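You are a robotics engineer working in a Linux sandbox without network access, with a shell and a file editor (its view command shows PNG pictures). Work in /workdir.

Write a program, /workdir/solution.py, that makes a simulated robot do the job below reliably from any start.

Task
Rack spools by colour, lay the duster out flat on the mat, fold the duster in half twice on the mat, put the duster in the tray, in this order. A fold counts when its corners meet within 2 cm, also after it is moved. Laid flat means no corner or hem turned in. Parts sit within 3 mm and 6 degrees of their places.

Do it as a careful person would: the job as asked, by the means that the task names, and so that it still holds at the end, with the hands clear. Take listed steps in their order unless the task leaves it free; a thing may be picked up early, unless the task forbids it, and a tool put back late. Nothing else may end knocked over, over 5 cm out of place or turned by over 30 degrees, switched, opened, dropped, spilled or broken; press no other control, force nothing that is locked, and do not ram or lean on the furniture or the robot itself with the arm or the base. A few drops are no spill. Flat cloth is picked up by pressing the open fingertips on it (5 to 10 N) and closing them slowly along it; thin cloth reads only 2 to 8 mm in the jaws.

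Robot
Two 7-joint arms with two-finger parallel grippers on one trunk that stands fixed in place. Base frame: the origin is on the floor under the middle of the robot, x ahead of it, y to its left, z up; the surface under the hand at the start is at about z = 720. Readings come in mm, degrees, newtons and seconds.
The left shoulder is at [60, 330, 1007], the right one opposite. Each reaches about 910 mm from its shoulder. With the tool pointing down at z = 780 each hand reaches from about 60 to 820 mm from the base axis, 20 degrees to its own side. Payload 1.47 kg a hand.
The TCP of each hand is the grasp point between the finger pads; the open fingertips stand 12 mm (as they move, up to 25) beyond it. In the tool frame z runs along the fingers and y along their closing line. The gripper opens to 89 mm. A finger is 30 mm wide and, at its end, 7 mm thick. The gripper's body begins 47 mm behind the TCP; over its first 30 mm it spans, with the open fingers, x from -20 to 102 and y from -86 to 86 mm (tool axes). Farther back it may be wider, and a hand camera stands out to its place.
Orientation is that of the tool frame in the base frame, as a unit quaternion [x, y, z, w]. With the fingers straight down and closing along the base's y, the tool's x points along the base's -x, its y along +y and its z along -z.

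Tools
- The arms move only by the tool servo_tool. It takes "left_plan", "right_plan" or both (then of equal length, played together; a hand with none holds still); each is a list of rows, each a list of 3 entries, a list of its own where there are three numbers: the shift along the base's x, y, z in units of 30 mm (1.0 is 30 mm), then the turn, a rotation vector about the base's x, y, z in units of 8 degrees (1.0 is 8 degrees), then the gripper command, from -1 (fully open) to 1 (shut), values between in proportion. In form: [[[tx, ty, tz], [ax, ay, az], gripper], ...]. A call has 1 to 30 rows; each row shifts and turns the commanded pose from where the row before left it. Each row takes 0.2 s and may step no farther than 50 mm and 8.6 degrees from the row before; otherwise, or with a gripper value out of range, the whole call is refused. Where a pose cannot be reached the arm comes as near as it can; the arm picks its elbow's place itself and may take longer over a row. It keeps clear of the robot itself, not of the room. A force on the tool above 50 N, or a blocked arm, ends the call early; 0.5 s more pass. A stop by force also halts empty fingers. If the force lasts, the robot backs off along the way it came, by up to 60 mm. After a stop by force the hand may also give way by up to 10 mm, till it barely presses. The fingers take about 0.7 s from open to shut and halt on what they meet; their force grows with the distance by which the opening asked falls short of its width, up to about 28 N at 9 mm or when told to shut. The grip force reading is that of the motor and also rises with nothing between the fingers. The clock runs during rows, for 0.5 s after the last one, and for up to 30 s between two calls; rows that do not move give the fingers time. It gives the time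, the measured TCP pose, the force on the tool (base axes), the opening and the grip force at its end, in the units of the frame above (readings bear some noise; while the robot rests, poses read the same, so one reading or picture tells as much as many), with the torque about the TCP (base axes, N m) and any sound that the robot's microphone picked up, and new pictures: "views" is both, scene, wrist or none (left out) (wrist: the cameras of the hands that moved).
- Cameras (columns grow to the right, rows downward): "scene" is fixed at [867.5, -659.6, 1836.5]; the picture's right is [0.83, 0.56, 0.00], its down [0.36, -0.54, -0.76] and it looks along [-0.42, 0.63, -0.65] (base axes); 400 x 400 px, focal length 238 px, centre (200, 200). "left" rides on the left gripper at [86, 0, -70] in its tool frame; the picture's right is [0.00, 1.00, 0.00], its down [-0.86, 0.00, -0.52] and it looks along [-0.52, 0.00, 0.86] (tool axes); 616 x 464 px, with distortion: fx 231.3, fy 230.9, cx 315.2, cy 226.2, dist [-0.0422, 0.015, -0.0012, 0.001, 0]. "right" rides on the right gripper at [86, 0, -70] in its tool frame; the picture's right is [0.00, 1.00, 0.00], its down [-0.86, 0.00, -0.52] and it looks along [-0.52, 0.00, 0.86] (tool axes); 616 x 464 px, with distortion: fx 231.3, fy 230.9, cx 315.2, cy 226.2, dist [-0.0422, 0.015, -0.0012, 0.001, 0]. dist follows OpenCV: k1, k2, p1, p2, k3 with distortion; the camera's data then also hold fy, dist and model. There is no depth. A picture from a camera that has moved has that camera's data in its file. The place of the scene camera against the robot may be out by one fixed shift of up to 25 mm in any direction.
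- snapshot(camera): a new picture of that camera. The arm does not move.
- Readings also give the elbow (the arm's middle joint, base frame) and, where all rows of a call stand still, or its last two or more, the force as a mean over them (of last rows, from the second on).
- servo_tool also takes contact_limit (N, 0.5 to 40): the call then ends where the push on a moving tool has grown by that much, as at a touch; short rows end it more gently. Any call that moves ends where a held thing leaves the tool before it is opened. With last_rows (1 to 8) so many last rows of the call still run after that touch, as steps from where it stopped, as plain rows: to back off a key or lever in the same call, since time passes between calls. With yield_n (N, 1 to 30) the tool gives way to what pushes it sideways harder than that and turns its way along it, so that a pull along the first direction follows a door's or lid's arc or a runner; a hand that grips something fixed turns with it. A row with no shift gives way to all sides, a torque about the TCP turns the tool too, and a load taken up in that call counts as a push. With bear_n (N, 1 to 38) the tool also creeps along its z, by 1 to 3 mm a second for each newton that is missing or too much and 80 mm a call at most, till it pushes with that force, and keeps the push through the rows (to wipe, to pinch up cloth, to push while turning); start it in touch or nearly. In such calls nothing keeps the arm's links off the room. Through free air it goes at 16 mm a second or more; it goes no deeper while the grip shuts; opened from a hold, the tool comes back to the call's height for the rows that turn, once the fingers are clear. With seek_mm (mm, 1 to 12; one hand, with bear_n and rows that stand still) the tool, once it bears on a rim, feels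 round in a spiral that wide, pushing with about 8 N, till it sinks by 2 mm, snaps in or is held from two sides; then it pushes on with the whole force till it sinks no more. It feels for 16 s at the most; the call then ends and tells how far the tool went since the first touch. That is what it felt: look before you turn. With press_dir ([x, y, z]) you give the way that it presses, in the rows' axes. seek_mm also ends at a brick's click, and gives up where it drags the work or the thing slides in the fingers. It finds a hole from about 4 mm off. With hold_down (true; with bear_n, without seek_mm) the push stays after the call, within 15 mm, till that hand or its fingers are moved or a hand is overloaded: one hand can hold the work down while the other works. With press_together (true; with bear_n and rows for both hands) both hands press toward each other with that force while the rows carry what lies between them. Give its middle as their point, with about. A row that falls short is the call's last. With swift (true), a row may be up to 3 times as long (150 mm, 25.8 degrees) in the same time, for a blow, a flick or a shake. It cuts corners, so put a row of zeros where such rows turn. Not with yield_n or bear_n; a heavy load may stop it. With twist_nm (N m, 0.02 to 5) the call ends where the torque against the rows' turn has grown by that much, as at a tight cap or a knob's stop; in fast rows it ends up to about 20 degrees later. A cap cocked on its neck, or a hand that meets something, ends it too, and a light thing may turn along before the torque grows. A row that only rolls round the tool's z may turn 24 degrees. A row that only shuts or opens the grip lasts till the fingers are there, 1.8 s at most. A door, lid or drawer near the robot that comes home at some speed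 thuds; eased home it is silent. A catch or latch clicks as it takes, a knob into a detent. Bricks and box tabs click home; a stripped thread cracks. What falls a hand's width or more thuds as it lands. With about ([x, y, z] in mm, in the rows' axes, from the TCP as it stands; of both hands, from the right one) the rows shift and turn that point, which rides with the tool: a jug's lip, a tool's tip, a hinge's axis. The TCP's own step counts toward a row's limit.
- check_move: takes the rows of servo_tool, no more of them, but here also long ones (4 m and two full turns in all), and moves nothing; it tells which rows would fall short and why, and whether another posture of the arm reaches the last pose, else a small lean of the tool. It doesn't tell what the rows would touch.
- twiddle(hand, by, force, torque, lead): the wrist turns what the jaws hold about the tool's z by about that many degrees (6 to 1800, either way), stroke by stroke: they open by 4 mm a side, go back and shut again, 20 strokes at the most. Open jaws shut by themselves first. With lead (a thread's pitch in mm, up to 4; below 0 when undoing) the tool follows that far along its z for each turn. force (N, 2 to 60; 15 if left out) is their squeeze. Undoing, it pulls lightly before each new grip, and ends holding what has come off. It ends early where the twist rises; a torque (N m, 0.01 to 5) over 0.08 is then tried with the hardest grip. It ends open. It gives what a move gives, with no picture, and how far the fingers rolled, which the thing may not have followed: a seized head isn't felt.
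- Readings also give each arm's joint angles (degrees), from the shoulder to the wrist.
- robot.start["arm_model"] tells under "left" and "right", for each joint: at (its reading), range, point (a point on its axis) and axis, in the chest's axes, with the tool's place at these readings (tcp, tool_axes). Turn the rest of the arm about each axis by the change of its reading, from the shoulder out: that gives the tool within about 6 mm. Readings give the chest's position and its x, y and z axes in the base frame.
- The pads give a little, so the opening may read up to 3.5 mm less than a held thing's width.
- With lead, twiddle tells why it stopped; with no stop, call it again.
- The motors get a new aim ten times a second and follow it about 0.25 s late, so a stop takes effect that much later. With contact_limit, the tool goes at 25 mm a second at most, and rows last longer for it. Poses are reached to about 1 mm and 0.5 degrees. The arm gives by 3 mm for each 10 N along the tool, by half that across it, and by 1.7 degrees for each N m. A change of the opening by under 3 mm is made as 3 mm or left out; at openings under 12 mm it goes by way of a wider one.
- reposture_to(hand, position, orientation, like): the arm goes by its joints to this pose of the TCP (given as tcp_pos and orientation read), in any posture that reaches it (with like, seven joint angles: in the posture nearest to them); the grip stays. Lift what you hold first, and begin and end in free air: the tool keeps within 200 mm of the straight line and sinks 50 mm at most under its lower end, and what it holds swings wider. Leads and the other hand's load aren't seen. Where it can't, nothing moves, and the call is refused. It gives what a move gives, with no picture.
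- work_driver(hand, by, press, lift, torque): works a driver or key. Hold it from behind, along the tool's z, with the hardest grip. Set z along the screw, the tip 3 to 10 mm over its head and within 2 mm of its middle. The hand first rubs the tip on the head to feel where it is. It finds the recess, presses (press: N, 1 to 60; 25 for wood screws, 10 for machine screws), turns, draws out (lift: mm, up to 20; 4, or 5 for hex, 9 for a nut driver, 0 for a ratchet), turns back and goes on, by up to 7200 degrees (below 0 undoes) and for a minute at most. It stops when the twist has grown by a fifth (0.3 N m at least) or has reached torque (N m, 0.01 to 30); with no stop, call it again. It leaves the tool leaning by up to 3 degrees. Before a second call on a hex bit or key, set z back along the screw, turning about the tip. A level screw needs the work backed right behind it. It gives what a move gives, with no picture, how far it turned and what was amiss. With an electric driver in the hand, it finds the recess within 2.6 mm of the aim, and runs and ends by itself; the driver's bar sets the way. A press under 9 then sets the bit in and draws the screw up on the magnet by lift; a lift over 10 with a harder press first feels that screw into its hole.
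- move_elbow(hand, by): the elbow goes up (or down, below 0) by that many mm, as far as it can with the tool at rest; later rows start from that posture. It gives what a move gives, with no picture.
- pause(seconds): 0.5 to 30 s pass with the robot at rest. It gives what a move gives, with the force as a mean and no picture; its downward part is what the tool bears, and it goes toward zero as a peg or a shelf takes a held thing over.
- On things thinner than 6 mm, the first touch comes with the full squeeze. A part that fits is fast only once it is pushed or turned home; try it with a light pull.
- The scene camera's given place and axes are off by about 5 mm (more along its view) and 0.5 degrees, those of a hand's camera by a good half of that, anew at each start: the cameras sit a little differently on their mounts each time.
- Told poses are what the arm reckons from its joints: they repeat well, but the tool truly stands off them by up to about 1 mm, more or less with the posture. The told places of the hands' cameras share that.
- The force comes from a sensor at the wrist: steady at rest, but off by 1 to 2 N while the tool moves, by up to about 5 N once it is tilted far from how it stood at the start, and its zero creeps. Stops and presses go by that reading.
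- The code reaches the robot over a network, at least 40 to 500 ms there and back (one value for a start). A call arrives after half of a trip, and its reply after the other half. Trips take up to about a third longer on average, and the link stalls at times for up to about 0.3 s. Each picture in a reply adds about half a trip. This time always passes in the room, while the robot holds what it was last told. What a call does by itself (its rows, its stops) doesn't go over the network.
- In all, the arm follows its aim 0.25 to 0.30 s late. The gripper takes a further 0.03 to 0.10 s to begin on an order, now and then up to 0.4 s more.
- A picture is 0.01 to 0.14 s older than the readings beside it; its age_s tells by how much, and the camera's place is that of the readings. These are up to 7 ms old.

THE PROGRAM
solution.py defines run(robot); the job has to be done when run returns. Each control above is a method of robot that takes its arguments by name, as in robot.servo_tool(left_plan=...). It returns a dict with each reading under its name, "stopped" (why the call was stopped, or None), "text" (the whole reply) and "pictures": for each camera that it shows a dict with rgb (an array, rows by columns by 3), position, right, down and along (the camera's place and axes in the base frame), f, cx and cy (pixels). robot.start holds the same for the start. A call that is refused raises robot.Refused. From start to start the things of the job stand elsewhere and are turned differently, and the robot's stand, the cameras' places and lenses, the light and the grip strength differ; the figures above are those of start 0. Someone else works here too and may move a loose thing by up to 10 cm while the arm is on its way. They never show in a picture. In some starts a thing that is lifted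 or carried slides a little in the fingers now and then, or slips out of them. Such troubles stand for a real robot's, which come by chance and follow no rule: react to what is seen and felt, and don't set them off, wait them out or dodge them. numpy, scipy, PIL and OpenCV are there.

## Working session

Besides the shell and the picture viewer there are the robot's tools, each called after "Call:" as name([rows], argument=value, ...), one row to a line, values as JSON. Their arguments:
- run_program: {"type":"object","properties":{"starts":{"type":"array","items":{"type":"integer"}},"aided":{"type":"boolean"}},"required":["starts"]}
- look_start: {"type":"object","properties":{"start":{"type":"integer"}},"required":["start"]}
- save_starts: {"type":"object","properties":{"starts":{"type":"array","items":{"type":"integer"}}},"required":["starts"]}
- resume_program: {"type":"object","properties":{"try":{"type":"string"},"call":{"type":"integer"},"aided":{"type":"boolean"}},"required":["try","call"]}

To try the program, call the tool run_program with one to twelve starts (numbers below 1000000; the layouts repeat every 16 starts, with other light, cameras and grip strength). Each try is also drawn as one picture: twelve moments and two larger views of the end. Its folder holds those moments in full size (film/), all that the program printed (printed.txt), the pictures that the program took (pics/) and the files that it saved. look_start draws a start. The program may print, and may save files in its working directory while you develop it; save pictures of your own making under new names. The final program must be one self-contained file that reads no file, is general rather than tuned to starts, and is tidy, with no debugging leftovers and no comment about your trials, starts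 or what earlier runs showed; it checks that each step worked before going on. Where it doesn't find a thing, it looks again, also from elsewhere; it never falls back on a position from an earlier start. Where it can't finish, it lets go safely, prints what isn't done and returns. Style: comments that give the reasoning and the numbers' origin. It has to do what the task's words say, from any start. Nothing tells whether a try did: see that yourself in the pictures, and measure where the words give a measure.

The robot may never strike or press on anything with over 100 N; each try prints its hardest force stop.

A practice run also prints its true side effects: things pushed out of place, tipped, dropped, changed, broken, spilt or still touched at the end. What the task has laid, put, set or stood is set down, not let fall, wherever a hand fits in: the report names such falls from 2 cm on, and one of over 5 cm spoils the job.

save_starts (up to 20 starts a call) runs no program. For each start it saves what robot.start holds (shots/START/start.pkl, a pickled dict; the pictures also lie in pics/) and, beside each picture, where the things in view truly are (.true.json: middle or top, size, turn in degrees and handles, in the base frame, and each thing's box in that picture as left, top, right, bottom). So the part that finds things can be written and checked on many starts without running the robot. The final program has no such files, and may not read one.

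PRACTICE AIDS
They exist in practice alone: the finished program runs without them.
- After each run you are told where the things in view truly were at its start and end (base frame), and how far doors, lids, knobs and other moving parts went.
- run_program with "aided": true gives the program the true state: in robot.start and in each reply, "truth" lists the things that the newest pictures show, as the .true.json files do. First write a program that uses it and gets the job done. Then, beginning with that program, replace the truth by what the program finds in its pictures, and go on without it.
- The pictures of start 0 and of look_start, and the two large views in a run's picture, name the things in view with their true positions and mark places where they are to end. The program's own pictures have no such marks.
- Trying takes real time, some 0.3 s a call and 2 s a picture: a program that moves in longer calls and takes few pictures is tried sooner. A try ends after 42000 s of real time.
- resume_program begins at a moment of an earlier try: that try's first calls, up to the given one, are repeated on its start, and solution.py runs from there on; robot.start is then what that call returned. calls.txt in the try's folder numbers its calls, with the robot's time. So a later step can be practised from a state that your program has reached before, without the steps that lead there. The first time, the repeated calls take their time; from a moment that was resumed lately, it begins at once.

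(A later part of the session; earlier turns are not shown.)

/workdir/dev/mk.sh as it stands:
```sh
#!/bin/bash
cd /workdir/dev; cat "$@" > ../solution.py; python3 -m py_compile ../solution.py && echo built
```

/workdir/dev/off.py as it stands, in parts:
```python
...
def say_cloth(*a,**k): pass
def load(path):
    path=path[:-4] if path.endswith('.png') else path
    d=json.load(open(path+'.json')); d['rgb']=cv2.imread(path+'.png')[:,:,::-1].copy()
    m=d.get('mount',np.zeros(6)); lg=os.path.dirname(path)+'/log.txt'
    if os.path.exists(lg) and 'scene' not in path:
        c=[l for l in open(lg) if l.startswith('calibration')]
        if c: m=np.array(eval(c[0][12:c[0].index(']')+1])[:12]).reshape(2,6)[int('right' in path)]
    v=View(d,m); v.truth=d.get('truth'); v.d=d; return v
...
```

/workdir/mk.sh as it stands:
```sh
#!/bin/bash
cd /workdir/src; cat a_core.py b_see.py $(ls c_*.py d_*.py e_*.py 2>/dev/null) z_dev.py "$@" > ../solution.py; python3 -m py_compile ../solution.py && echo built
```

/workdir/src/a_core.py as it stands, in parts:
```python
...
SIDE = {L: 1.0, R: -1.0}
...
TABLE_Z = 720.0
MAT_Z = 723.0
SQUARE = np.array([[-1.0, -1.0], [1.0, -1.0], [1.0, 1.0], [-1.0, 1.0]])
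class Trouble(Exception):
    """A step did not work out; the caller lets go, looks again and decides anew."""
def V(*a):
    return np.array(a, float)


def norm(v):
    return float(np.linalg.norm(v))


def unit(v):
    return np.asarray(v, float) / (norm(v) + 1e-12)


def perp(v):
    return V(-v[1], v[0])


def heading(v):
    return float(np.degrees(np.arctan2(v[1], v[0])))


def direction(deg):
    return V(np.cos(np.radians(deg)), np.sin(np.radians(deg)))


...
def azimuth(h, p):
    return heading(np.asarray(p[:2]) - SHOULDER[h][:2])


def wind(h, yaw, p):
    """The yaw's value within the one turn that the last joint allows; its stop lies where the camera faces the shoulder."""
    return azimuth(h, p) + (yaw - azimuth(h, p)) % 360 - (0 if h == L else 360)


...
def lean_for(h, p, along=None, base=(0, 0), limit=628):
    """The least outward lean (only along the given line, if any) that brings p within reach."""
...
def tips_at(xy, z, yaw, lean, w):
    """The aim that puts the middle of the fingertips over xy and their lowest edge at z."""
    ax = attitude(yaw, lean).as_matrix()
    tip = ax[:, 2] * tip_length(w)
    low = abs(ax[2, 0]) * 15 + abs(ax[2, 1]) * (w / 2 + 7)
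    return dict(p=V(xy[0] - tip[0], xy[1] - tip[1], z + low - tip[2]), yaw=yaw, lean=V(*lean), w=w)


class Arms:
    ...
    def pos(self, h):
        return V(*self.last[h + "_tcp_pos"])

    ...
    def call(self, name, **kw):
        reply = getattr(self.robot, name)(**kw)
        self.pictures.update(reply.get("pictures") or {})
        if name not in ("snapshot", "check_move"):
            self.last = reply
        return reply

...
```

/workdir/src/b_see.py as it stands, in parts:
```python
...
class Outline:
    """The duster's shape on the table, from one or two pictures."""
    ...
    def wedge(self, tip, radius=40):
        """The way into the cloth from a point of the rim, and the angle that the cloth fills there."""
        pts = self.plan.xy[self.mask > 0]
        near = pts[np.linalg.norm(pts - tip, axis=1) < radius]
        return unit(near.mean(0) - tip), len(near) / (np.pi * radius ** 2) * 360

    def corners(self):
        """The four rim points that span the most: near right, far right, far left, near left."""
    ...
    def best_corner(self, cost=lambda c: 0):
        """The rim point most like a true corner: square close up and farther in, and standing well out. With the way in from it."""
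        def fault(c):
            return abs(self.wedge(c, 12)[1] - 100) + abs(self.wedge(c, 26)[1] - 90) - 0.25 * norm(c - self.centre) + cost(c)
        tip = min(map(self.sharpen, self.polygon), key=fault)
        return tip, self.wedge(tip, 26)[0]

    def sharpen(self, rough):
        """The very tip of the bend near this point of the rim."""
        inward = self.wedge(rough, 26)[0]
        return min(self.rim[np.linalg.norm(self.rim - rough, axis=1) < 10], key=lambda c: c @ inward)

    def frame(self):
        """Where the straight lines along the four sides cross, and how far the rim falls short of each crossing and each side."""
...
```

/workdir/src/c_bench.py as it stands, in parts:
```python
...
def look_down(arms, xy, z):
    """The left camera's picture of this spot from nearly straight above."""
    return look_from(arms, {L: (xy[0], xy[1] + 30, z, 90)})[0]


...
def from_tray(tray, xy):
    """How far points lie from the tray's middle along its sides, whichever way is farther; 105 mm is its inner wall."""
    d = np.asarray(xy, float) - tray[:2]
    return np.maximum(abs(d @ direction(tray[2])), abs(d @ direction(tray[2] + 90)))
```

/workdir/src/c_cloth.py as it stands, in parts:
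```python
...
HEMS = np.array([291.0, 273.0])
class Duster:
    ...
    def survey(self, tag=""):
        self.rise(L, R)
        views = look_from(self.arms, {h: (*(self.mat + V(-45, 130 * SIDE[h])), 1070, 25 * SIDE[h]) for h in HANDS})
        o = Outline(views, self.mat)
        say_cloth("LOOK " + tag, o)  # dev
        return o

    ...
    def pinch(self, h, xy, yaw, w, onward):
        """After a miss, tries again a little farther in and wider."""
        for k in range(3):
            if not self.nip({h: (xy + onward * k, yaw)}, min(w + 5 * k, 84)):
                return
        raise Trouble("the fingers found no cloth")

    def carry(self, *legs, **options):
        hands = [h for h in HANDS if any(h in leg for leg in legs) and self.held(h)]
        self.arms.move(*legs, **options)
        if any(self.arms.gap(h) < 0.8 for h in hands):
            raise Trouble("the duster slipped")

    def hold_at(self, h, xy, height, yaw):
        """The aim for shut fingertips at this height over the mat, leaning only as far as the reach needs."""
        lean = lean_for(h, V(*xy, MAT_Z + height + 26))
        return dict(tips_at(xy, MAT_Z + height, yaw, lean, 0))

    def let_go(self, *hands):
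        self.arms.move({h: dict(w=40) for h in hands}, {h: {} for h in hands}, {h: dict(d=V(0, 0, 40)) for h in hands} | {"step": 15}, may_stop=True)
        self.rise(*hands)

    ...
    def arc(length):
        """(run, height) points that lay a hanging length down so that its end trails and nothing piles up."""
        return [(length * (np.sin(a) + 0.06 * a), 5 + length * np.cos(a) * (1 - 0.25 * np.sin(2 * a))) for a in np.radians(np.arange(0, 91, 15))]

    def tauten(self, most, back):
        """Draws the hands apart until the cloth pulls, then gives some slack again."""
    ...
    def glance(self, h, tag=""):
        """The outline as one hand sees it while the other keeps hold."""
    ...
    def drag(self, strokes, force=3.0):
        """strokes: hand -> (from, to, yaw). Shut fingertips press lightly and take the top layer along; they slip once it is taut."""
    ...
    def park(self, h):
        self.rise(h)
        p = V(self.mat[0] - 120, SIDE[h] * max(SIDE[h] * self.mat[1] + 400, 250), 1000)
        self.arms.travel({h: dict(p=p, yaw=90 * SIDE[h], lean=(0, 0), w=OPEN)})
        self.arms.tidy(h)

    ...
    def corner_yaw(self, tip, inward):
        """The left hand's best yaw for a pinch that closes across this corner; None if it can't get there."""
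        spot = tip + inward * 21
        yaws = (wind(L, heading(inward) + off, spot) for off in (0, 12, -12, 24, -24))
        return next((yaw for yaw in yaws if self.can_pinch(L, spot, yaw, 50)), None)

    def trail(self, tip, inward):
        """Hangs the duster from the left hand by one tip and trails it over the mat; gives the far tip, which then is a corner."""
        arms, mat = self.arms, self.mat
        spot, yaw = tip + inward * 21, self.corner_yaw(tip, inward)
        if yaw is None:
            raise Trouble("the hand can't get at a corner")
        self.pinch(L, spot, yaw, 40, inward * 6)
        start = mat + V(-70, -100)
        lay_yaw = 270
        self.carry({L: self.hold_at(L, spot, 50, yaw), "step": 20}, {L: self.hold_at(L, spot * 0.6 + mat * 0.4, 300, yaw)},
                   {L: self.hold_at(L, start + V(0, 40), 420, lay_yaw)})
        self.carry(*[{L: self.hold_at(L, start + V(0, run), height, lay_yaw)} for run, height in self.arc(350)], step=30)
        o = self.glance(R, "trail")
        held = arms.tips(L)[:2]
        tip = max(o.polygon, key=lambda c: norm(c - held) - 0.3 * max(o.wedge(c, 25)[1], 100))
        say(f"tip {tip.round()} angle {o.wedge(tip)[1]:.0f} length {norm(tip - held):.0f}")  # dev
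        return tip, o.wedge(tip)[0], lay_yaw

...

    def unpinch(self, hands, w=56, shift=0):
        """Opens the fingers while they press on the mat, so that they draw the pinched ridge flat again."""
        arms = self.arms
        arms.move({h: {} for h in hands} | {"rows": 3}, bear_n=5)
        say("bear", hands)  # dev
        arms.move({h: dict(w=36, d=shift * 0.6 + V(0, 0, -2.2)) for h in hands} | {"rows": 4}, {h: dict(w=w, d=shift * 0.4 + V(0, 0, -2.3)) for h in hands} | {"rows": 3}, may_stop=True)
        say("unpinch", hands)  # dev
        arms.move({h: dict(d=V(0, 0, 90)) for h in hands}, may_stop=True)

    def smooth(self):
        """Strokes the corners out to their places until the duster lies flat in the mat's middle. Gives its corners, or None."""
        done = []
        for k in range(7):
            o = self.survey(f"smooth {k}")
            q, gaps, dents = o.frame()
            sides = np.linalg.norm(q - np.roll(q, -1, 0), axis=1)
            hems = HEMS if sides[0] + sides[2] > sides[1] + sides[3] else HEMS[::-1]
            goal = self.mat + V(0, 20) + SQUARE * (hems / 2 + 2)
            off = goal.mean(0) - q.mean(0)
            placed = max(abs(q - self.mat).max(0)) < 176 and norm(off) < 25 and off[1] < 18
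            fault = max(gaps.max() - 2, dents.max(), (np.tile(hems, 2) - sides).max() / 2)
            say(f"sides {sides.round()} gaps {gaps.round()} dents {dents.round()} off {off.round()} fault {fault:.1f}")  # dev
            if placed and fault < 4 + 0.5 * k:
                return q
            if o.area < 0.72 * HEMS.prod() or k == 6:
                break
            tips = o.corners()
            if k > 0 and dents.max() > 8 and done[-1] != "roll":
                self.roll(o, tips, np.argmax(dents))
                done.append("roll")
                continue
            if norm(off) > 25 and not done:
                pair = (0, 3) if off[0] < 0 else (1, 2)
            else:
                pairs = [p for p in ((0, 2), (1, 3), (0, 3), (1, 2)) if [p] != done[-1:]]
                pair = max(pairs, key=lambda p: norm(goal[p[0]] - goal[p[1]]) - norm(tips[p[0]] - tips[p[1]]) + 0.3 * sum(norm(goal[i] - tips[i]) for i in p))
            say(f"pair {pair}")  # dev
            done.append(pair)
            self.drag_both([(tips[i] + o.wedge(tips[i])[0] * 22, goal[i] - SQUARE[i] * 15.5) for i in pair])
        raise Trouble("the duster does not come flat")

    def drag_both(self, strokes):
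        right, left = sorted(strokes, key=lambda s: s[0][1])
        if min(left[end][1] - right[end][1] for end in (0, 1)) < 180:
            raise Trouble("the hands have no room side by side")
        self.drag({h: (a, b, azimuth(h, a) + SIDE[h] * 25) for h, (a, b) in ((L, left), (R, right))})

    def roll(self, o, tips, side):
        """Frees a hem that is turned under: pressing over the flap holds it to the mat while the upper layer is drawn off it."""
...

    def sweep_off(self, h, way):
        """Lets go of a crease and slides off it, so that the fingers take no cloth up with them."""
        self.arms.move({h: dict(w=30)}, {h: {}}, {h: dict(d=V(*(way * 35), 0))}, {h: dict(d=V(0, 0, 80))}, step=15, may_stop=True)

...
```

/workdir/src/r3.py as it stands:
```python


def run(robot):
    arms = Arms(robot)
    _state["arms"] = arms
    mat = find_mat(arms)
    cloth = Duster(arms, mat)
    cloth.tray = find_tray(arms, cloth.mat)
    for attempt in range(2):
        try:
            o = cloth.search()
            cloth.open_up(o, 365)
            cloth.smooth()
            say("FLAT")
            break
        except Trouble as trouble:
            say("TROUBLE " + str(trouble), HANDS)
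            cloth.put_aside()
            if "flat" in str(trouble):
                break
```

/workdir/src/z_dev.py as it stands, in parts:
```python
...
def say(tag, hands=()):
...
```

Call:
run_program(starts=[2,8,13,9,11,7], aided=true)

```text
start 2: the program ran to its end; ended at 86 s after 29 calls; force stops 0; side effects: duster is still touched; picture: runs/069_start2/film.png
truly, at the start (base frame, mm): spool middle [562.0, -565.0, 746.0], turned 124.0 degrees; spool middle [540.0, -404.0, 746.0], turned 77.0 degrees; spool middle [751.0, -514.0, 746.0], turned 25.0 degrees; spool middle [634.0, -402.0, 746.0], turned 117.0 degrees; spool middle [551.0, -484.0, 746.0], turned 31.0 degrees; spool middle [758.0, -404.0, 746.0], turned -158.0 degrees; duster middle [507.0, 302.0, 739.0], its own corners [[547.0, 394.0, 721.0], [494.0, 308.0, 721.0], [549.0, 285.0, 727.0], [549.0, 359.0, 721.0]], 28% lying open; mat top [650.0, -75.0, 723.0], turned -90.0 degrees; duster tray top [780.0, 250.0, 724.0], turned -90.0 degrees
truly, at the end (base frame, mm): spool middle [562.0, -565.0, 746.0], turned 124.0 degrees; spool middle [540.0, -404.0, 746.0], turned 77.0 degrees; spool middle [751.0, -514.0, 746.0], turned 25.0 degrees; spool middle [634.0, -402.0, 746.0], turned 117.0 degrees; spool middle [551.0, -484.0, 746.0], turned 31.0 degrees; spool middle [758.0, -404.0, 746.0], turned -158.0 degrees; duster middle [597.0, 30.0, 734.0], its own corners [[581.0, 231.0, 726.0], [533.0, -1.0, 729.0], [631.0, -152.0, 725.0], [562.0, -28.0, 723.0]], 38% lying open; mat top [650.0, -75.0, 723.0], turned -90.0 degrees; duster tray top [780.0, 250.0, 724.0], turned -90.0 degrees; tray middle [780.0, 250.0, 731.0], turned -90.0 degrees; spool rack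 middle [655.0, -305.0, 749.0], turned -90.0 degrees; magnifying glass middle [835.0, 572.0, 729.0], turned -70.0 degrees

start 8: the program ran to its end; ended at 78 s after 30 calls; force stops 0; side effects: duster is still touched; picture: runs/069_start8/film.png
truly, at the start (base frame, mm): spool middle [644.0, -417.0, 746.0], turned -157.0 degrees; spool middle [454.0, -283.0, 746.0], turned 86.0 degrees; spool middle [756.0, -411.0, 746.0], turned -52.0 degrees; spool middle [586.0, -322.0, 746.0], turned -12.0 degrees; spool middle [454.0, -362.0, 746.0], turned -89.0 degrees; spool middle [745.0, -305.0, 746.0], turned 12.0 degrees; duster middle [458.0, 367.0, 737.0], its own corners [[512.0, 455.0, 721.0], [474.0, 385.0, 721.0], [469.0, 346.0, 742.0], [512.0, 395.0, 721.0]], 29% lying open; mat top [600.0, 25.0, 723.0], turned -90.0 degrees; duster tray top [730.0, 350.0, 724.0], turned -90.0 degrees; spool rack middle [605.0, -205.0, 749.0], turned -90.0 degrees; tray middle [730.0, 350.0, 731.0], turned -90.0 degrees
truly, at the end (base frame, mm): spool middle [644.0, -417.0, 746.0], turned -157.0 degrees; spool middle [454.0, -283.0, 746.0], turned 86.0 degrees; spool middle [756.0, -411.0, 746.0], turned -52.0 degrees; spool middle [586.0, -322.0, 746.0], turned -12.0 degrees; spool middle [454.0, -362.0, 746.0], turned -89.0 degrees; spool middle [745.0, -305.0, 746.0], turned 12.0 degrees; duster middle [536.0, 124.0, 732.0], its own corners [[531.0, 329.0, 744.0], [547.0, 92.0, 724.0], [513.0, -59.0, 750.0], [551.0, 123.0, 726.0]], 38% lying open; mat top [600.0, 25.0, 723.0], turned -90.0 degrees; duster tray top [730.0, 350.0, 724.0], turned -90.0 degrees; tray middle [730.0, 350.0, 731.0], turned -90.0 degrees; spool rack middle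 [605.0, -205.0, 749.0], turned -90.0 degrees; magnifying glass middle [785.0, 672.0, 729.0], turned -70.0 degrees

start 13: the program ran to its end; ended at 81 s after 30 calls; force stops 0; side effects: duster is still touched; picture: runs/069_start13/film.png
truly, at the start (base frame, mm): spool middle [540.0, -363.0, 746.0], turned 7.0 degrees; spool middle [358.0, -316.0, 746.0], turned 118.0 degrees; spool middle [572.0, -438.0, 746.0], turned -66.0 degrees; spool middle [498.0, -274.0, 746.0], turned -142.0 degrees; spool middle [447.0, -437.0, 746.0], turned -47.0 degrees; spool middle [586.0, -250.0, 746.0], turned 7.0 degrees; duster middle [414.0, 389.0, 736.0], its own corners [[478.0, 479.0, 721.0], [427.0, 399.0, 721.0], [417.0, 363.0, 734.0], [473.0, 433.0, 721.0]], 29% lying open; mat top [550.0, 75.0, 723.0], turned -90.0 degrees; duster tray top [680.0, 400.0, 724.0], turned -90.0 degrees; spool rack middle [555.0, -155.0, 749.0], turned -90.0 degrees; tray middle [680.0, 400.0, 731.0], turned -90.0 degrees
truly, at the end (base frame, mm): spool middle [540.0, -363.0, 746.0], turned 7.0 degrees; spool middle [358.0, -316.0, 746.0], turned 118.0 degrees; spool middle [572.0, -438.0, 746.0], turned -66.0 degrees; spool middle [498.0, -274.0, 746.0], turned -142.0 degrees; spool middle [447.0, -437.0, 746.0], turned -47.0 degrees; spool middle [586.0, -250.0, 746.0], turned 7.0 degrees; duster middle [498.0, 174.0, 733.0], its own corners [[481.0, 381.0, 739.0], [454.0, 143.0, 724.0], [433.0, 39.0, 772.0], [491.0, 178.0, 724.0]], 36% lying open; mat top [550.0, 75.0, 723.0], turned -90.0 degrees; duster tray top [680.0, 400.0, 724.0], turned -90.0 degrees; tray middle [680.0, 400.0, 731.0], turned -90.0 degrees; spool rack middle [555.0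, -155.0, 749.0], turned -90.0 degrees; magnifying glass middle [735.0, 722.0, 729.0], turned -70.0 degrees

start 9: the program ran to its end; ended at 90 s after 30 calls; force stops 0; side effects: duster is still touched; picture: runs/069_start9/film.png
truly, at the start (base frame, mm): spool middle [570.0, -417.0, 746.0], turned -19.0 degrees; spool middle [474.0, -346.0, 746.0], turned -55.0 degrees; spool middle [717.0, -467.0, 746.0], turned -45.0 degrees; spool middle [600.0, -326.0, 746.0], turned -2.0 degrees; spool middle [454.0, -445.0, 746.0], turned 10.0 degrees; spool middle [667.0, -346.0, 746.0], turned 19.0 degrees; duster middle [468.0, 258.0, 735.0], its own corners [[476.0, 380.0, 721.0], [443.0, 270.0, 721.0], [436.0, 210.0, 731.0], [517.0, 299.0, 721.0]], 33% lying open; mat top [600.0, -25.0, 723.0], turned -90.0 degrees; duster tray top [730.0, 300.0, 724.0], turned -90.0 degrees; blue shorts middle [604.0, -798.0, 740.0], its own corners (two of the hem, then the upper outer ends) [[666.0, -874.0, 751.0], [566.0, -805.0, 721.0], [669.0, -786.0, 722.0], [642.0, -893.0, 730.0]], the middle of its top edge [714.0, -854.0, 723.0], 25% lying open; tray middle [730.0, 300.0, 731.0], turned -90.0 degrees
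truly, at the end (base frame, mm): spool middle [570.0, -417.0, 746.0], turned -19.0 degrees; spool middle [474.0, -346.0, 746.0], turned -55.0 degrees; spool middle [717.0, -467.0, 746.0], turned -45.0 degrees; spool middle [600.0, -326.0, 746.0], turned -2.0 degrees; spool middle [454.0, -445.0, 746.0], turned 10.0 degrees; spool middle [667.0, -346.0, 746.0], turned 19.0 degrees; duster middle [545.0, 74.0, 731.0], its own corners [[529.0, 280.0, 724.0], [505.0, 27.0, 724.0], [563.0, -112.0, 724.0], [551.0, 48.0, 724.0]], 37% lying open; mat top [600.0, -25.0, 723.0], turned -90.0 degrees; duster tray top [730.0, 300.0, 724.0], turned -90.0 degrees; tray middle [730.0, 300.0, 731.0], turned -90.0 degrees; spool rack middle [605.0, -255.0, 749.0], turned -90.0 degrees; magnifying glass middle [785.0, 622.0, 729.0], turned -70.0 degrees

start 11: the program ran to its end; ended at 89 s after 29 calls; force stops 0; side effects: duster is still touched; picture: runs/069_start11/film.png
truly, at the start (base frame, mm): spool middle [610.0, -389.0, 746.0], turned -89.0 degrees; spool middle [414.0, -291.0, 746.0], turned -18.0 degrees; spool middle [787.0, -328.0, 746.0], turned 146.0 degrees; spool middle [569.0, -296.0, 746.0], turned -144.0 degrees; spool middle [489.0, -465.0, 746.0], turned -87.0 degrees; spool middle [681.0, -312.0, 746.0], turned 56.0 degrees; duster middle [410.0, 350.0, 736.0], its own corners [[454.0, 450.0, 721.0], [416.0, 365.0, 721.0], [423.0, 323.0, 723.0], [474.0, 393.0, 722.0]], 30% lying open; mat top [550.0, 25.0, 723.0], turned -90.0 degrees; duster tray top [680.0, 350.0, 724.0], turned -90.0 degrees; blue shorts middle [554.0, -748.0, 740.0], its own corners (two of the hem, then the upper outer ends) [[616.0, -824.0, 751.0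], [516.0, -755.0, 721.0], [619.0, -736.0, 722.0], [592.0, -843.0, 730.0]], the middle of its top edge [664.0, -804.0, 723.0], 25% lying open; tray middle [680.0, 350.0, 731.0], turned -90.0 degrees
truly, at the end (base frame, mm): spool middle [610.0, -389.0, 746.0], turned -89.0 degrees; spool middle [414.0, -291.0, 746.0], turned -18.0 degrees; spool middle [787.0, -328.0, 746.0], turned 146.0 degrees; spool middle [569.0, -296.0, 746.0], turned -144.0 degrees; spool middle [489.0, -465.0, 746.0], turned -87.0 degrees; spool middle [681.0, -312.0, 746.0], turned 56.0 degrees; duster middle [464.0, 131.0, 736.0], its own corners [[480.0, 325.0, 745.0], [506.0, 69.0, 727.0], [466.0, -43.0, 725.0], [517.0, 85.0, 724.0]], 34% lying open; mat top [550.0, 25.0, 723.0], turned -90.0 degrees; duster tray top [680.0, 350.0, 724.0], turned -90.0 degrees; tray middle [680.0, 350.0, 731.0], turned -90.0 degrees; spool rack middle [555.0, -205.0, 749.0], turned -90.0 degrees; magnifying glass middle [735.0, 672.0, 729.0], turned -70.0 degrees

start 7: the program ran to its end; ended at 78 s after 30 calls; force stops 0; side effects: duster is still touched; picture: runs/069_start7/film.png
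truly, at the start (base frame, mm): spool middle [483.0, -452.0, 746.0], turned 108.0 degrees; spool middle [353.0, -293.0, 746.0], turned 57.0 degrees; spool middle [713.0, -294.0, 746.0], turned 6.0 degrees; spool middle [509.0, -341.0, 746.0], turned 80.0 degrees; spool middle [339.0, -384.0, 746.0], turned -34.0 degrees; spool middle [633.0, -335.0, 746.0], turned -97.0 degrees; duster middle [392.0, 336.0, 736.0], its own corners [[381.0, 451.0, 721.0], [368.0, 342.0, 721.0], [392.0, 291.0, 771.0], [406.0, 389.0, 721.0]], 31% lying open; mat top [500.0, 25.0, 723.0], turned -90.0 degrees; duster tray top [630.0, 350.0, 724.0], turned -90.0 degrees; spool rack middle [505.0, -205.0, 749.0], turned -90.0 degrees; tray middle [630.0, 350.0, 731.0], turned -90.0 degrees
truly, at the end (base frame, mm): spool middle [483.0, -452.0, 746.0], turned 108.0 degrees; spool middle [353.0, -293.0, 746.0], turned 57.0 degrees; spool middle [713.0, -294.0, 746.0], turned 6.0 degrees; spool middle [509.0, -341.0, 746.0], turned 80.0 degrees; spool middle [339.0, -384.0, 746.0], turned -34.0 degrees; spool middle [633.0, -335.0, 746.0], turned -97.0 degrees; duster middle [436.0, 134.0, 734.0], its own corners [[427.0, 325.0, 746.0], [382.0, 61.0, 724.0], [446.0, -40.0, 725.0], [394.0, 80.0, 724.0]], 34% lying open; mat top [500.0, 25.0, 723.0], turned -90.0 degrees; duster tray top [630.0, 350.0, 724.0], turned -90.0 degrees; tray middle [630.0, 350.0, 731.0], turned -90.0 degrees; spool rack middle [505.0, -205.0, 749.0], turned -90.0 degrees; magnifying glass middle [685.0, 672.0, 729.0], turned -70.0 degrees
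```

```bash
cd /workdir; for s in 2 8 13 9 11 7; do echo == $s; grep "\*\|!" runs/069_start$s/log.txt | cut -c1-140; done
```

```text
== 2
[15 t=39] * drawn open 0.33 top 779 [[590,422,721],[501,326,720],[568,280,727],[597,378,721]]
[21 t=59] * hang [5, 211, 306, 235] g1.9
[23 t=65] * vert [5, 212, 311, 237] g1.9
[25 t=70] * fast [5, 229, 353, 243] g1.9
[27 t=77] * slow [4, 225, 354, 242] g1.9
[29 t=86] * trail area 29.0 open 0.38 top 766 [[581,231,726],[533,-1,729],[631,-152,725],[562,-28,723]]
== 8
[16 t=38] * drawn open 0.32 top 778 [[561,483,721],[508,410,721],[493,358,731],[545,398,721]]
[22 t=52] * hang [-12, 229, 298, 220] g2.0
[24 t=60] * vert [-11, 235, 304, 223] g2.0
[26 t=64] * fast [-12, 248, 350, 228] g2.0
[28 t=69] * slow [-12, 242, 340, 232] g2.0
[30 t=78] * trail area 28.0 open 0.38 top 755 [[531,329,744],[547,92,724],[513,-59,750],[551,123,726]]
== 13
[16 t=40] * drawn open 0.37 top 769 [[527,504,721],[440,418,721],[447,358,740],[526,427,721]]
[22 t=55] * hang [-8, 229, 264, 217] g1.9
[24 t=61] * vert [-8, 230, 270, 218] g1.9
[26 t=66] * fast [-8, 240, 288, 225] g1.9
[28 t=72] * slow [-9, 239, 309, 224] g1.9
[30 t=80] * trail area 25.1 open 0.36 top 772 [[480,381,739],[454,143,724],[433,39,772],[491,178,724]]
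== 9
[16 t=43] * drawn open 0.44 top 760 [[496,431,721],[439,277,721],[434,216,730],[546,307,721]]
[22 t=64] * hang [7, 231, 269, 208] g1.9
[24 t=70] * vert [8, 233, 318, 210] g1.9
[26 t=75] * fast [7, 240, 346, 216] g1.9
[28 t=81] * slow [7, 240, 345, 215] g1.9
[30 t=90] * trail area 26.5 open 0.37 top 757 [[529,280,724],[505,27,724],[563,-112,724],[551,48,724]]
== 11
[15 t=41] * drawn open 0.33 top 773 [[504,480,721],[441,390,720],[456,328,726],[510,379,721]]
[21 t=62] * hang [-15, 221, 303, 226] g2.3
[23 t=69] * vert [-14, 226, 316, 228] g2.3
[25 t=74] * fast [-14, 236, 333, 235] g2.3
[27 t=80] * slow [-14, 236, 357, 237] g2.3
[29 t=89] * trail area 24.3 open 0.34 top 774 [[480,325,745],[506,69,727],[466,-43,725],[517,85,724]]
== 7
[15 t=35] * drawn open 0.41 top 764 [[399,503,721],[362,361,721],[398,308,764],[459,416,721]]
[21 t=50] * hang [-13, 233, 356, 240] g2.0
[23 t=58] * vert [-13, 235, 357, 242] g2.0
[25 t=62] * fast [-14, 240, 356, 246] g2.0
[27 t=67] * slow [-14, 239, 351, 245] g2.0
[30 t=78] * trail area 24.4 open 0.34 top 759 [[427,325,746],[382,61,724],[446,-40,725],[394,80,724]]
```

```bash
cd /workdir; python3 - <<'E'
import json,glob
for s,name in ((5,'spool rack'),(2,'duster tray')):
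    last=None
    for f in sorted(glob.glob(f'runs/066_start{s}/p*.json')):
        t=[x for x in json.load(open(f))['truth'] or [] if x['name']==name]
        if t:
            c=t[0].get('centre') or t[0].get('top')
            if c!=last: print(s,f[-15:],c); last=c
E
grep "drag\|roll\|pair" runs/066_start5/log.txt | cut -c1-170; grep "taut\|bear\|unpinch\|pinch" runs/066_start2/log.txt | tail -5| cut -c1-170
```

```text
5 /p002_left.json [605.0, -155.0, 749.0]
5 /p071_left.json [604.0, -168.0, 749.0]
2 /p002_left.json [780.0, 250.0, 724.0]
2 /p098_left.json [779.0, 255.0, 724.0]
[31 t=79] drag | r [590, 115, 749] y0 l0,0 F[-1.8, 1.0, 2.8] g0.0
[47 t=124] pair (0, 3)
[51 t=132] drag | l [477, 227, 747] y7 l-0,0 F[-0.1, -0.8, 1.1] g0.0 | r [478, -37, 748] y4 l0,0 F[2.2, -0.6, 2.4] g0.0
[53 t=136] roll side 1 at [693. 197.]
[57 t=144] drag | l [694, 197, 748] y13 l0,-0 F[2.6, -0.9, 3.0] g0.0 | r [654, 13, 749] y3 l2,1 F[2.8, -0.5, 3.6] g0.0
[59 t=148] pair (1, 3)
[63 t=156] drag | l [477, 226, 749] y9 l0,-0 F[1.8, -1.9, 2.7] g0.0 | r [721, -36, 749] y2 l3,2 F[-1.4, 2.0, 3.2] g0.0
[65 t=161] roll side 2 at [691. 158.]
[69 t=169] drag | l [686, 105, 748] y9 l-0,-0 F[0.2, 2.2, 3.2] g0.0 | r [665, -124, 744] y-3 l0,-0 F[0.2, 1.9, 1.4] g0.0
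[71 t=173] pair (1, 2)
[75 t=183] drag | l [733, 217, 748] y10 l0,-0 F[-0.8, -2.6, 4.0] g0.0 | r [729, -29, 750] y-1 l7,3 F[-1.6, -0.5, 2.9] g0.0
[77 t=188] roll side 2 at [679. 184.]
[81 t=196] drag | l [678, 131, 748] y11 l-0,0 F[0.3, 2.0, 3.4] g0.0 | r [674, -96, 747] y-1 l-0,0 F[-0.3, 3.2, 3.3] g0.0
[61 t=184] taut | l [650, 160, 989] y270 l0,0 F[0.3, -1.9, 0.3] g1.9 | r [648, -240, 985] y-90 l-0,-0 F[0.2, 1.4, -0.3] g2.6
[88 t=242] pinch w48 | r [648, -106, 749] y-273 l0,0 F[1.0, -0.3, 7.2] g1.9
[90 t=247] taut | l [533, 120, 1057] y243 l60,0 F[2.0, -2.6, -0.3] g1.9 | r [552, -197, 1032] y-254 l-0,45 F[0.4, 1.3, -0.1] g1.9
[95 t=256] bear | l [789, 117, 749] y242 l15,-4 F[-1.5, 0.8, 3.7] g1.9 | r [780, -165, 757] y-299 l12,3 F[-0.1, -0.5, 4.1] g1.9
[96 t=260] unpinch | l [789, 116, 744] y243 l15,-4 F[-0.9, -0.3, 4.5] g50.9 | r [780, -165, 750] y-299 l12,3 F[-0.2, -0.6, 3.5] g50.6
```

```bash
cd /workdir; python3 - <<'E'
p='src/c_cloth.py'; s=open(p).read()
def cut(a,b,new):
    global s
    i=s.index(a); j=s.index(b,i); s=s[:i]+new+s[j:]
cut('    def trail(self','    def unpinch(self','''    def draw_out(self, tip, inward):
        """Slides a corner clear of the heap, so that the pinch takes no other layer with it. Gives the corner anew."""
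        end = tip - inward * 45
        if from_tray(self.tray, end) < 135 or not all(end - self.mat > (-215, -160)) or end[0] > self.mat[0] + 200:
            return tip, inward
        self.drag({L: (tip + inward * 14, end, self.corner_yaw(tip, inward))})
        o = Outline([look_down(self.arms, tip, 930)], self.mat, TABLE_Z + 2)
        tip = o.sharpen(max(o.rim, key=lambda c: -c @ inward - 0.3 * norm(c - end)))
        return tip, o.wedge(tip, 26)[0]

    def shake(self, hands, *ways):
        """Shakes out the folds that lock each other in the hanging cloth: quick jerks, then swings at its own pace of 0.8 s."""
        jerks, swings = (70, -140, 140, -140, 140, -140, 70), (70, -70, -70, 70) * 3
        steps = [way * s for way in ways for s in jerks] + [ways[0] * s for s in swings]
        self.carry(*[{h: dict(d=V(*d, 0)) for h in hands} for d in steps], step=149, swift=True)
        self.carry({h: {} for h in hands} | {"rows": 8})

    def trail(self, tip, inward):
        """Hangs the duster from the left hand by one tip and trails it over the mat; gives the far tip, which then is a corner."""
        arms, mat = self.arms, self.mat
        spot, yaw = tip + inward * 21, self.corner_yaw(tip, inward)
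        if yaw is None:
            raise Trouble("the hand can't get at a corner")
        self.pinch(L, spot, yaw, 40, inward * 6)
        hang = V(470, mat[1] + 20)
        lean = lean_for(L, V(*hang + (70, -70), MAT_Z + 456))
        self.carry({L: self.hold_at(L, spot, 50, yaw), "step": 20}, {L: self.hold_at(L, spot * 0.6 + hang * 0.4, 300, yaw)},
                   {L: tips_at(hang, MAT_Z + 430, 270, lean, 0)})
        self.shake([L], V(1, 0), V(0, 1))
        start = mat + V(-70, -100)
        self.carry({L: self.hold_at(L, start, 400, 270)}, *[{L: self.hold_at(L, start + V(0, run), height, 270)} for run, height in self.arc(350)], step=30)
        o = self.glance(R, "trail")
        held = arms.tips(L)[:2]
        tip = max(o.polygon, key=lambda c: norm(c - held) - 0.3 * max(o.wedge(c, 25)[1], 100))
        say(f"tip {tip.round()} angle {o.wedge(tip)[1]:.0f} length {norm(tip - held):.0f}")  # dev
        return tip, o.wedge(tip)[0]

    def double(self, o, least):
        """Takes two opposite corners, draws them apart and lays the duster down as a triangle; the left hand keeps hold."""
        arms, mat = self.arms, self.mat
        tip, inward = o.best_corner(lambda c: 500 * (self.corner_yaw(c, o.wedge(c, 26)[0]) is None))
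        say(f"corner {tip.round()} out {heading(-inward):.0f}")  # dev
        if self.corner_yaw(tip, inward) is not None:
            tip, inward = self.draw_out(tip, inward)
        for k in range(3):
            tip, inward = self.trail(tip, inward)
            if norm(tip - arms.tips(L)[:2]) > 310 - 25 * k:
                break
            self.let_go(L)
            self.park(R)
        else:
            raise Trouble("the duster stays bunched")
        spot = tip + inward * 22
        self.pinch(R, spot, wind(R, heading(-inward), spot), 56, inward * 8)
        span = norm((arms.tips(L) - arms.tips(R))[:2]) - 15

        def both(x, height):
            return {h: self.hold_at(h, mat + V(x, 35 + SIDE[h] * span / 2), height, {L: 270, R: -90}[h]) for h in HANDS}
        self.carry({h: dict(d=V(0, -SIDE[h] * 7, 40)) for h in HANDS} | {"step": 20}, both(min(520 - mat[0], 0), 250), step=30)
        span = self.tauten(max(400 - span, 20), 25)
        say(f"span {span + 25:.0f}")  # dev
        self.shake(HANDS, V(1, 0))
        self.carry(both(80, 240), *[both(80 - run, height) for run, height in self.arc(195)], step=30)
        if span + 25 < least:
            raise Trouble("the hands do not hold two corners")
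        self.let_go(R)

    def take_apex(self):
        """Two corners lie at the triangle's apex: swings the upper one aside about the held corner and pinches it. Gives the yaw."""
        first = self.glance(R, "triangle")
        apex = first.rim[np.argmax(first.rim[:, 0])]
        hem = unit(apex - self.arms.tips(L)[:2])
        spot = apex - hem * 90 - perp(hem) * 45
        for k in range(3):
            self.drag({R: (spot, spot + perp(hem) * (60 if k == 0 else 45), 0)})
            o = self.glance(R, "drawn")
            tip = o.sharpen(o.rim[np.argmax(o.rim @ (perp(hem) + 0.5 * hem))])
            clear = np.linalg.norm(first.rim - tip, axis=1).min()
            say(f"advance {clear:.0f}")  # dev
            if clear > 50 - 12 * k:
                inward = o.wedge(tip)[0]
                yaw = wind(R, heading(-perp(inward)), tip + inward * 41)
                self.pinch(R, tip + inward * 41, yaw, 48, inward * 4)
                return yaw
        raise Trouble("the upper corner does not come free")

    def spread(self, right_yaw):
        """Lifts the duster by the two neighbouring corners that the hands hold, and lays it out away from the robot."""
        arms, mat = self.arms, self.mat
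        grip, edge = arms.tips(L)[:2], (arms.tips(L) - arms.tips(R))[:2]
        span, turn = norm(edge) - 10, 87 - heading(edge)

        def both(xy, height, part, up):
            across = direction(87 - turn * (1 - part))
            at = {L: xy, R: xy - across * span}
            base = {L: -perp(across) * min(60 * up, np.degrees(np.arcsin(np.clip((xy[0] - 215) / 273, 0, 1)))), R: across * 45 * up}
            yaws = {L: 270 + turn * part, R: right_yaw + turn * part + 45 * up}
            z = {L: MAT_Z + height, R: MAT_Z + height - 25 * up}
            return {h: tips_at(at[h], z[h], yaws[h], lean_for(h, V(*at[h], z[h] + 26), base=base[h]), 0) for h in HANDS}
        hang, start = V(510, mat[1] + 146), mat + V(-157, 146)
        self.carry(both(grip, 60, 0, 0.1) | {"step": 20}, both((grip + hang) / 2, 200, 0.5, 0.6), both(hang, 320, 1, 1), step=30)
        span = self.tauten(max(280 - span, 20), 10)
        self.shake(HANDS, V(1, 0))
        arms.call("snapshot", camera="scene"); say_cloth("hanging")  # dev
        self.carry(both(start, 290, 1, 1), {h: {} for h in HANDS} | {"rows": 4})
        path = ((0, 262), (22, 225), (80, 190), (150, 155), (215, 112), (265, 62), (295, 15))
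        self.carry(*[both(start + V(run, 0), height, 1, height / 270) for run, height in path], step=30)
        self.carry({L: dict(z=arms.pos(L)[2] - 12), R: dict(d=V(-9, 9, -12)), "step": 6})
        self.unpinch(HANDS, 50)

    def open_up(self, o, least):
        self.double(o, least)
        self.spread(self.take_apex())

''')
cut('    def smooth(self','    def sweep_off(self','''    def smooth(self):
        """Strokes the corners outward until the duster lies flat in the mat's middle. Gives its corners."""
        done = []
        for k in range(8):
            o = self.survey(f"smooth {k}")
            q, gaps, dents = o.frame()
            sides = np.linalg.norm(q - np.roll(q, -1, 0), axis=1)
            hems = HEMS if sides[0] + sides[2] > sides[1] + sides[3] else HEMS[::-1]
            home = self.mat + V(0, 20) + SQUARE * (hems / 2 + 2)
            off = home.mean(0) - q.mean(0)
            placed = max(abs(q - self.mat).max(0)) < 178 and norm(off) < 25 and off[1] < 18
            fault = max(gaps.max() - 2, dents.max(), (np.tile(hems, 2) - sides).max() / 2)
            say(f"sides {sides.round()} gaps {gaps.round()} dents {dents.round()} off {off.round()} fault {fault:.1f}")  # dev
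            if placed and fault < 4 + 0.5 * k:
                return q
            if o.area < 0.6 * HEMS.prod() or k == 7:
                break
            tips = o.corners()
            if norm(off) > 25 or (not placed and fault < 12):
                pair, moves = (0, 3) if off[0] < 0 else (1, 2), home - tips
            else:
                turn = heading(V(np.sum(SQUARE * hems * tips), np.sum((SQUARE * hems)[:, ::-1] * (-1, 1) * tips)))
                axes = np.array([direction(turn), direction(turn + 90)])
                moves = (np.maximum(hems / 2 + 4 - SQUARE * ((tips - tips.mean(0)) @ axes.T), 0) * SQUARE) @ axes
                pair = max(((0, 2), (1, 3)), key=lambda p: sum(norm(moves[i]) for i in p) * (0.5 if [p] == done[-1:] else 1))
            say(f"pair {pair}")  # dev
            done.append(pair)
            spots = {i: tips[i] + o.wedge(tips[i])[0] * 18 for i in pair}
            self.drag_both([(spots[i], self.mat + np.clip(spots[i] + moves[i] - self.mat, -170, 170)) for i in pair])
        raise Trouble("the duster does not come flat")

    def drag_both(self, strokes):
        right, left = sorted(strokes, key=lambda s: s[0][1])
        if min(norm(left[end] - right[end]) for end in (0, 1)) < 180:
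            raise Trouble("the hands have no room side by side")
        self.drag({h: (a, b, azimuth(h, a) + SIDE[h] * 25) for h, (a, b) in ((L, left), (R, right))})

''')
open(p,'w').write(s)
E
sed -i 's/cloth.open_up(o, 365)/cloth.open_up(o, 355)/' src/r3.py; ./mk.sh r3.py
```

```text
built
```

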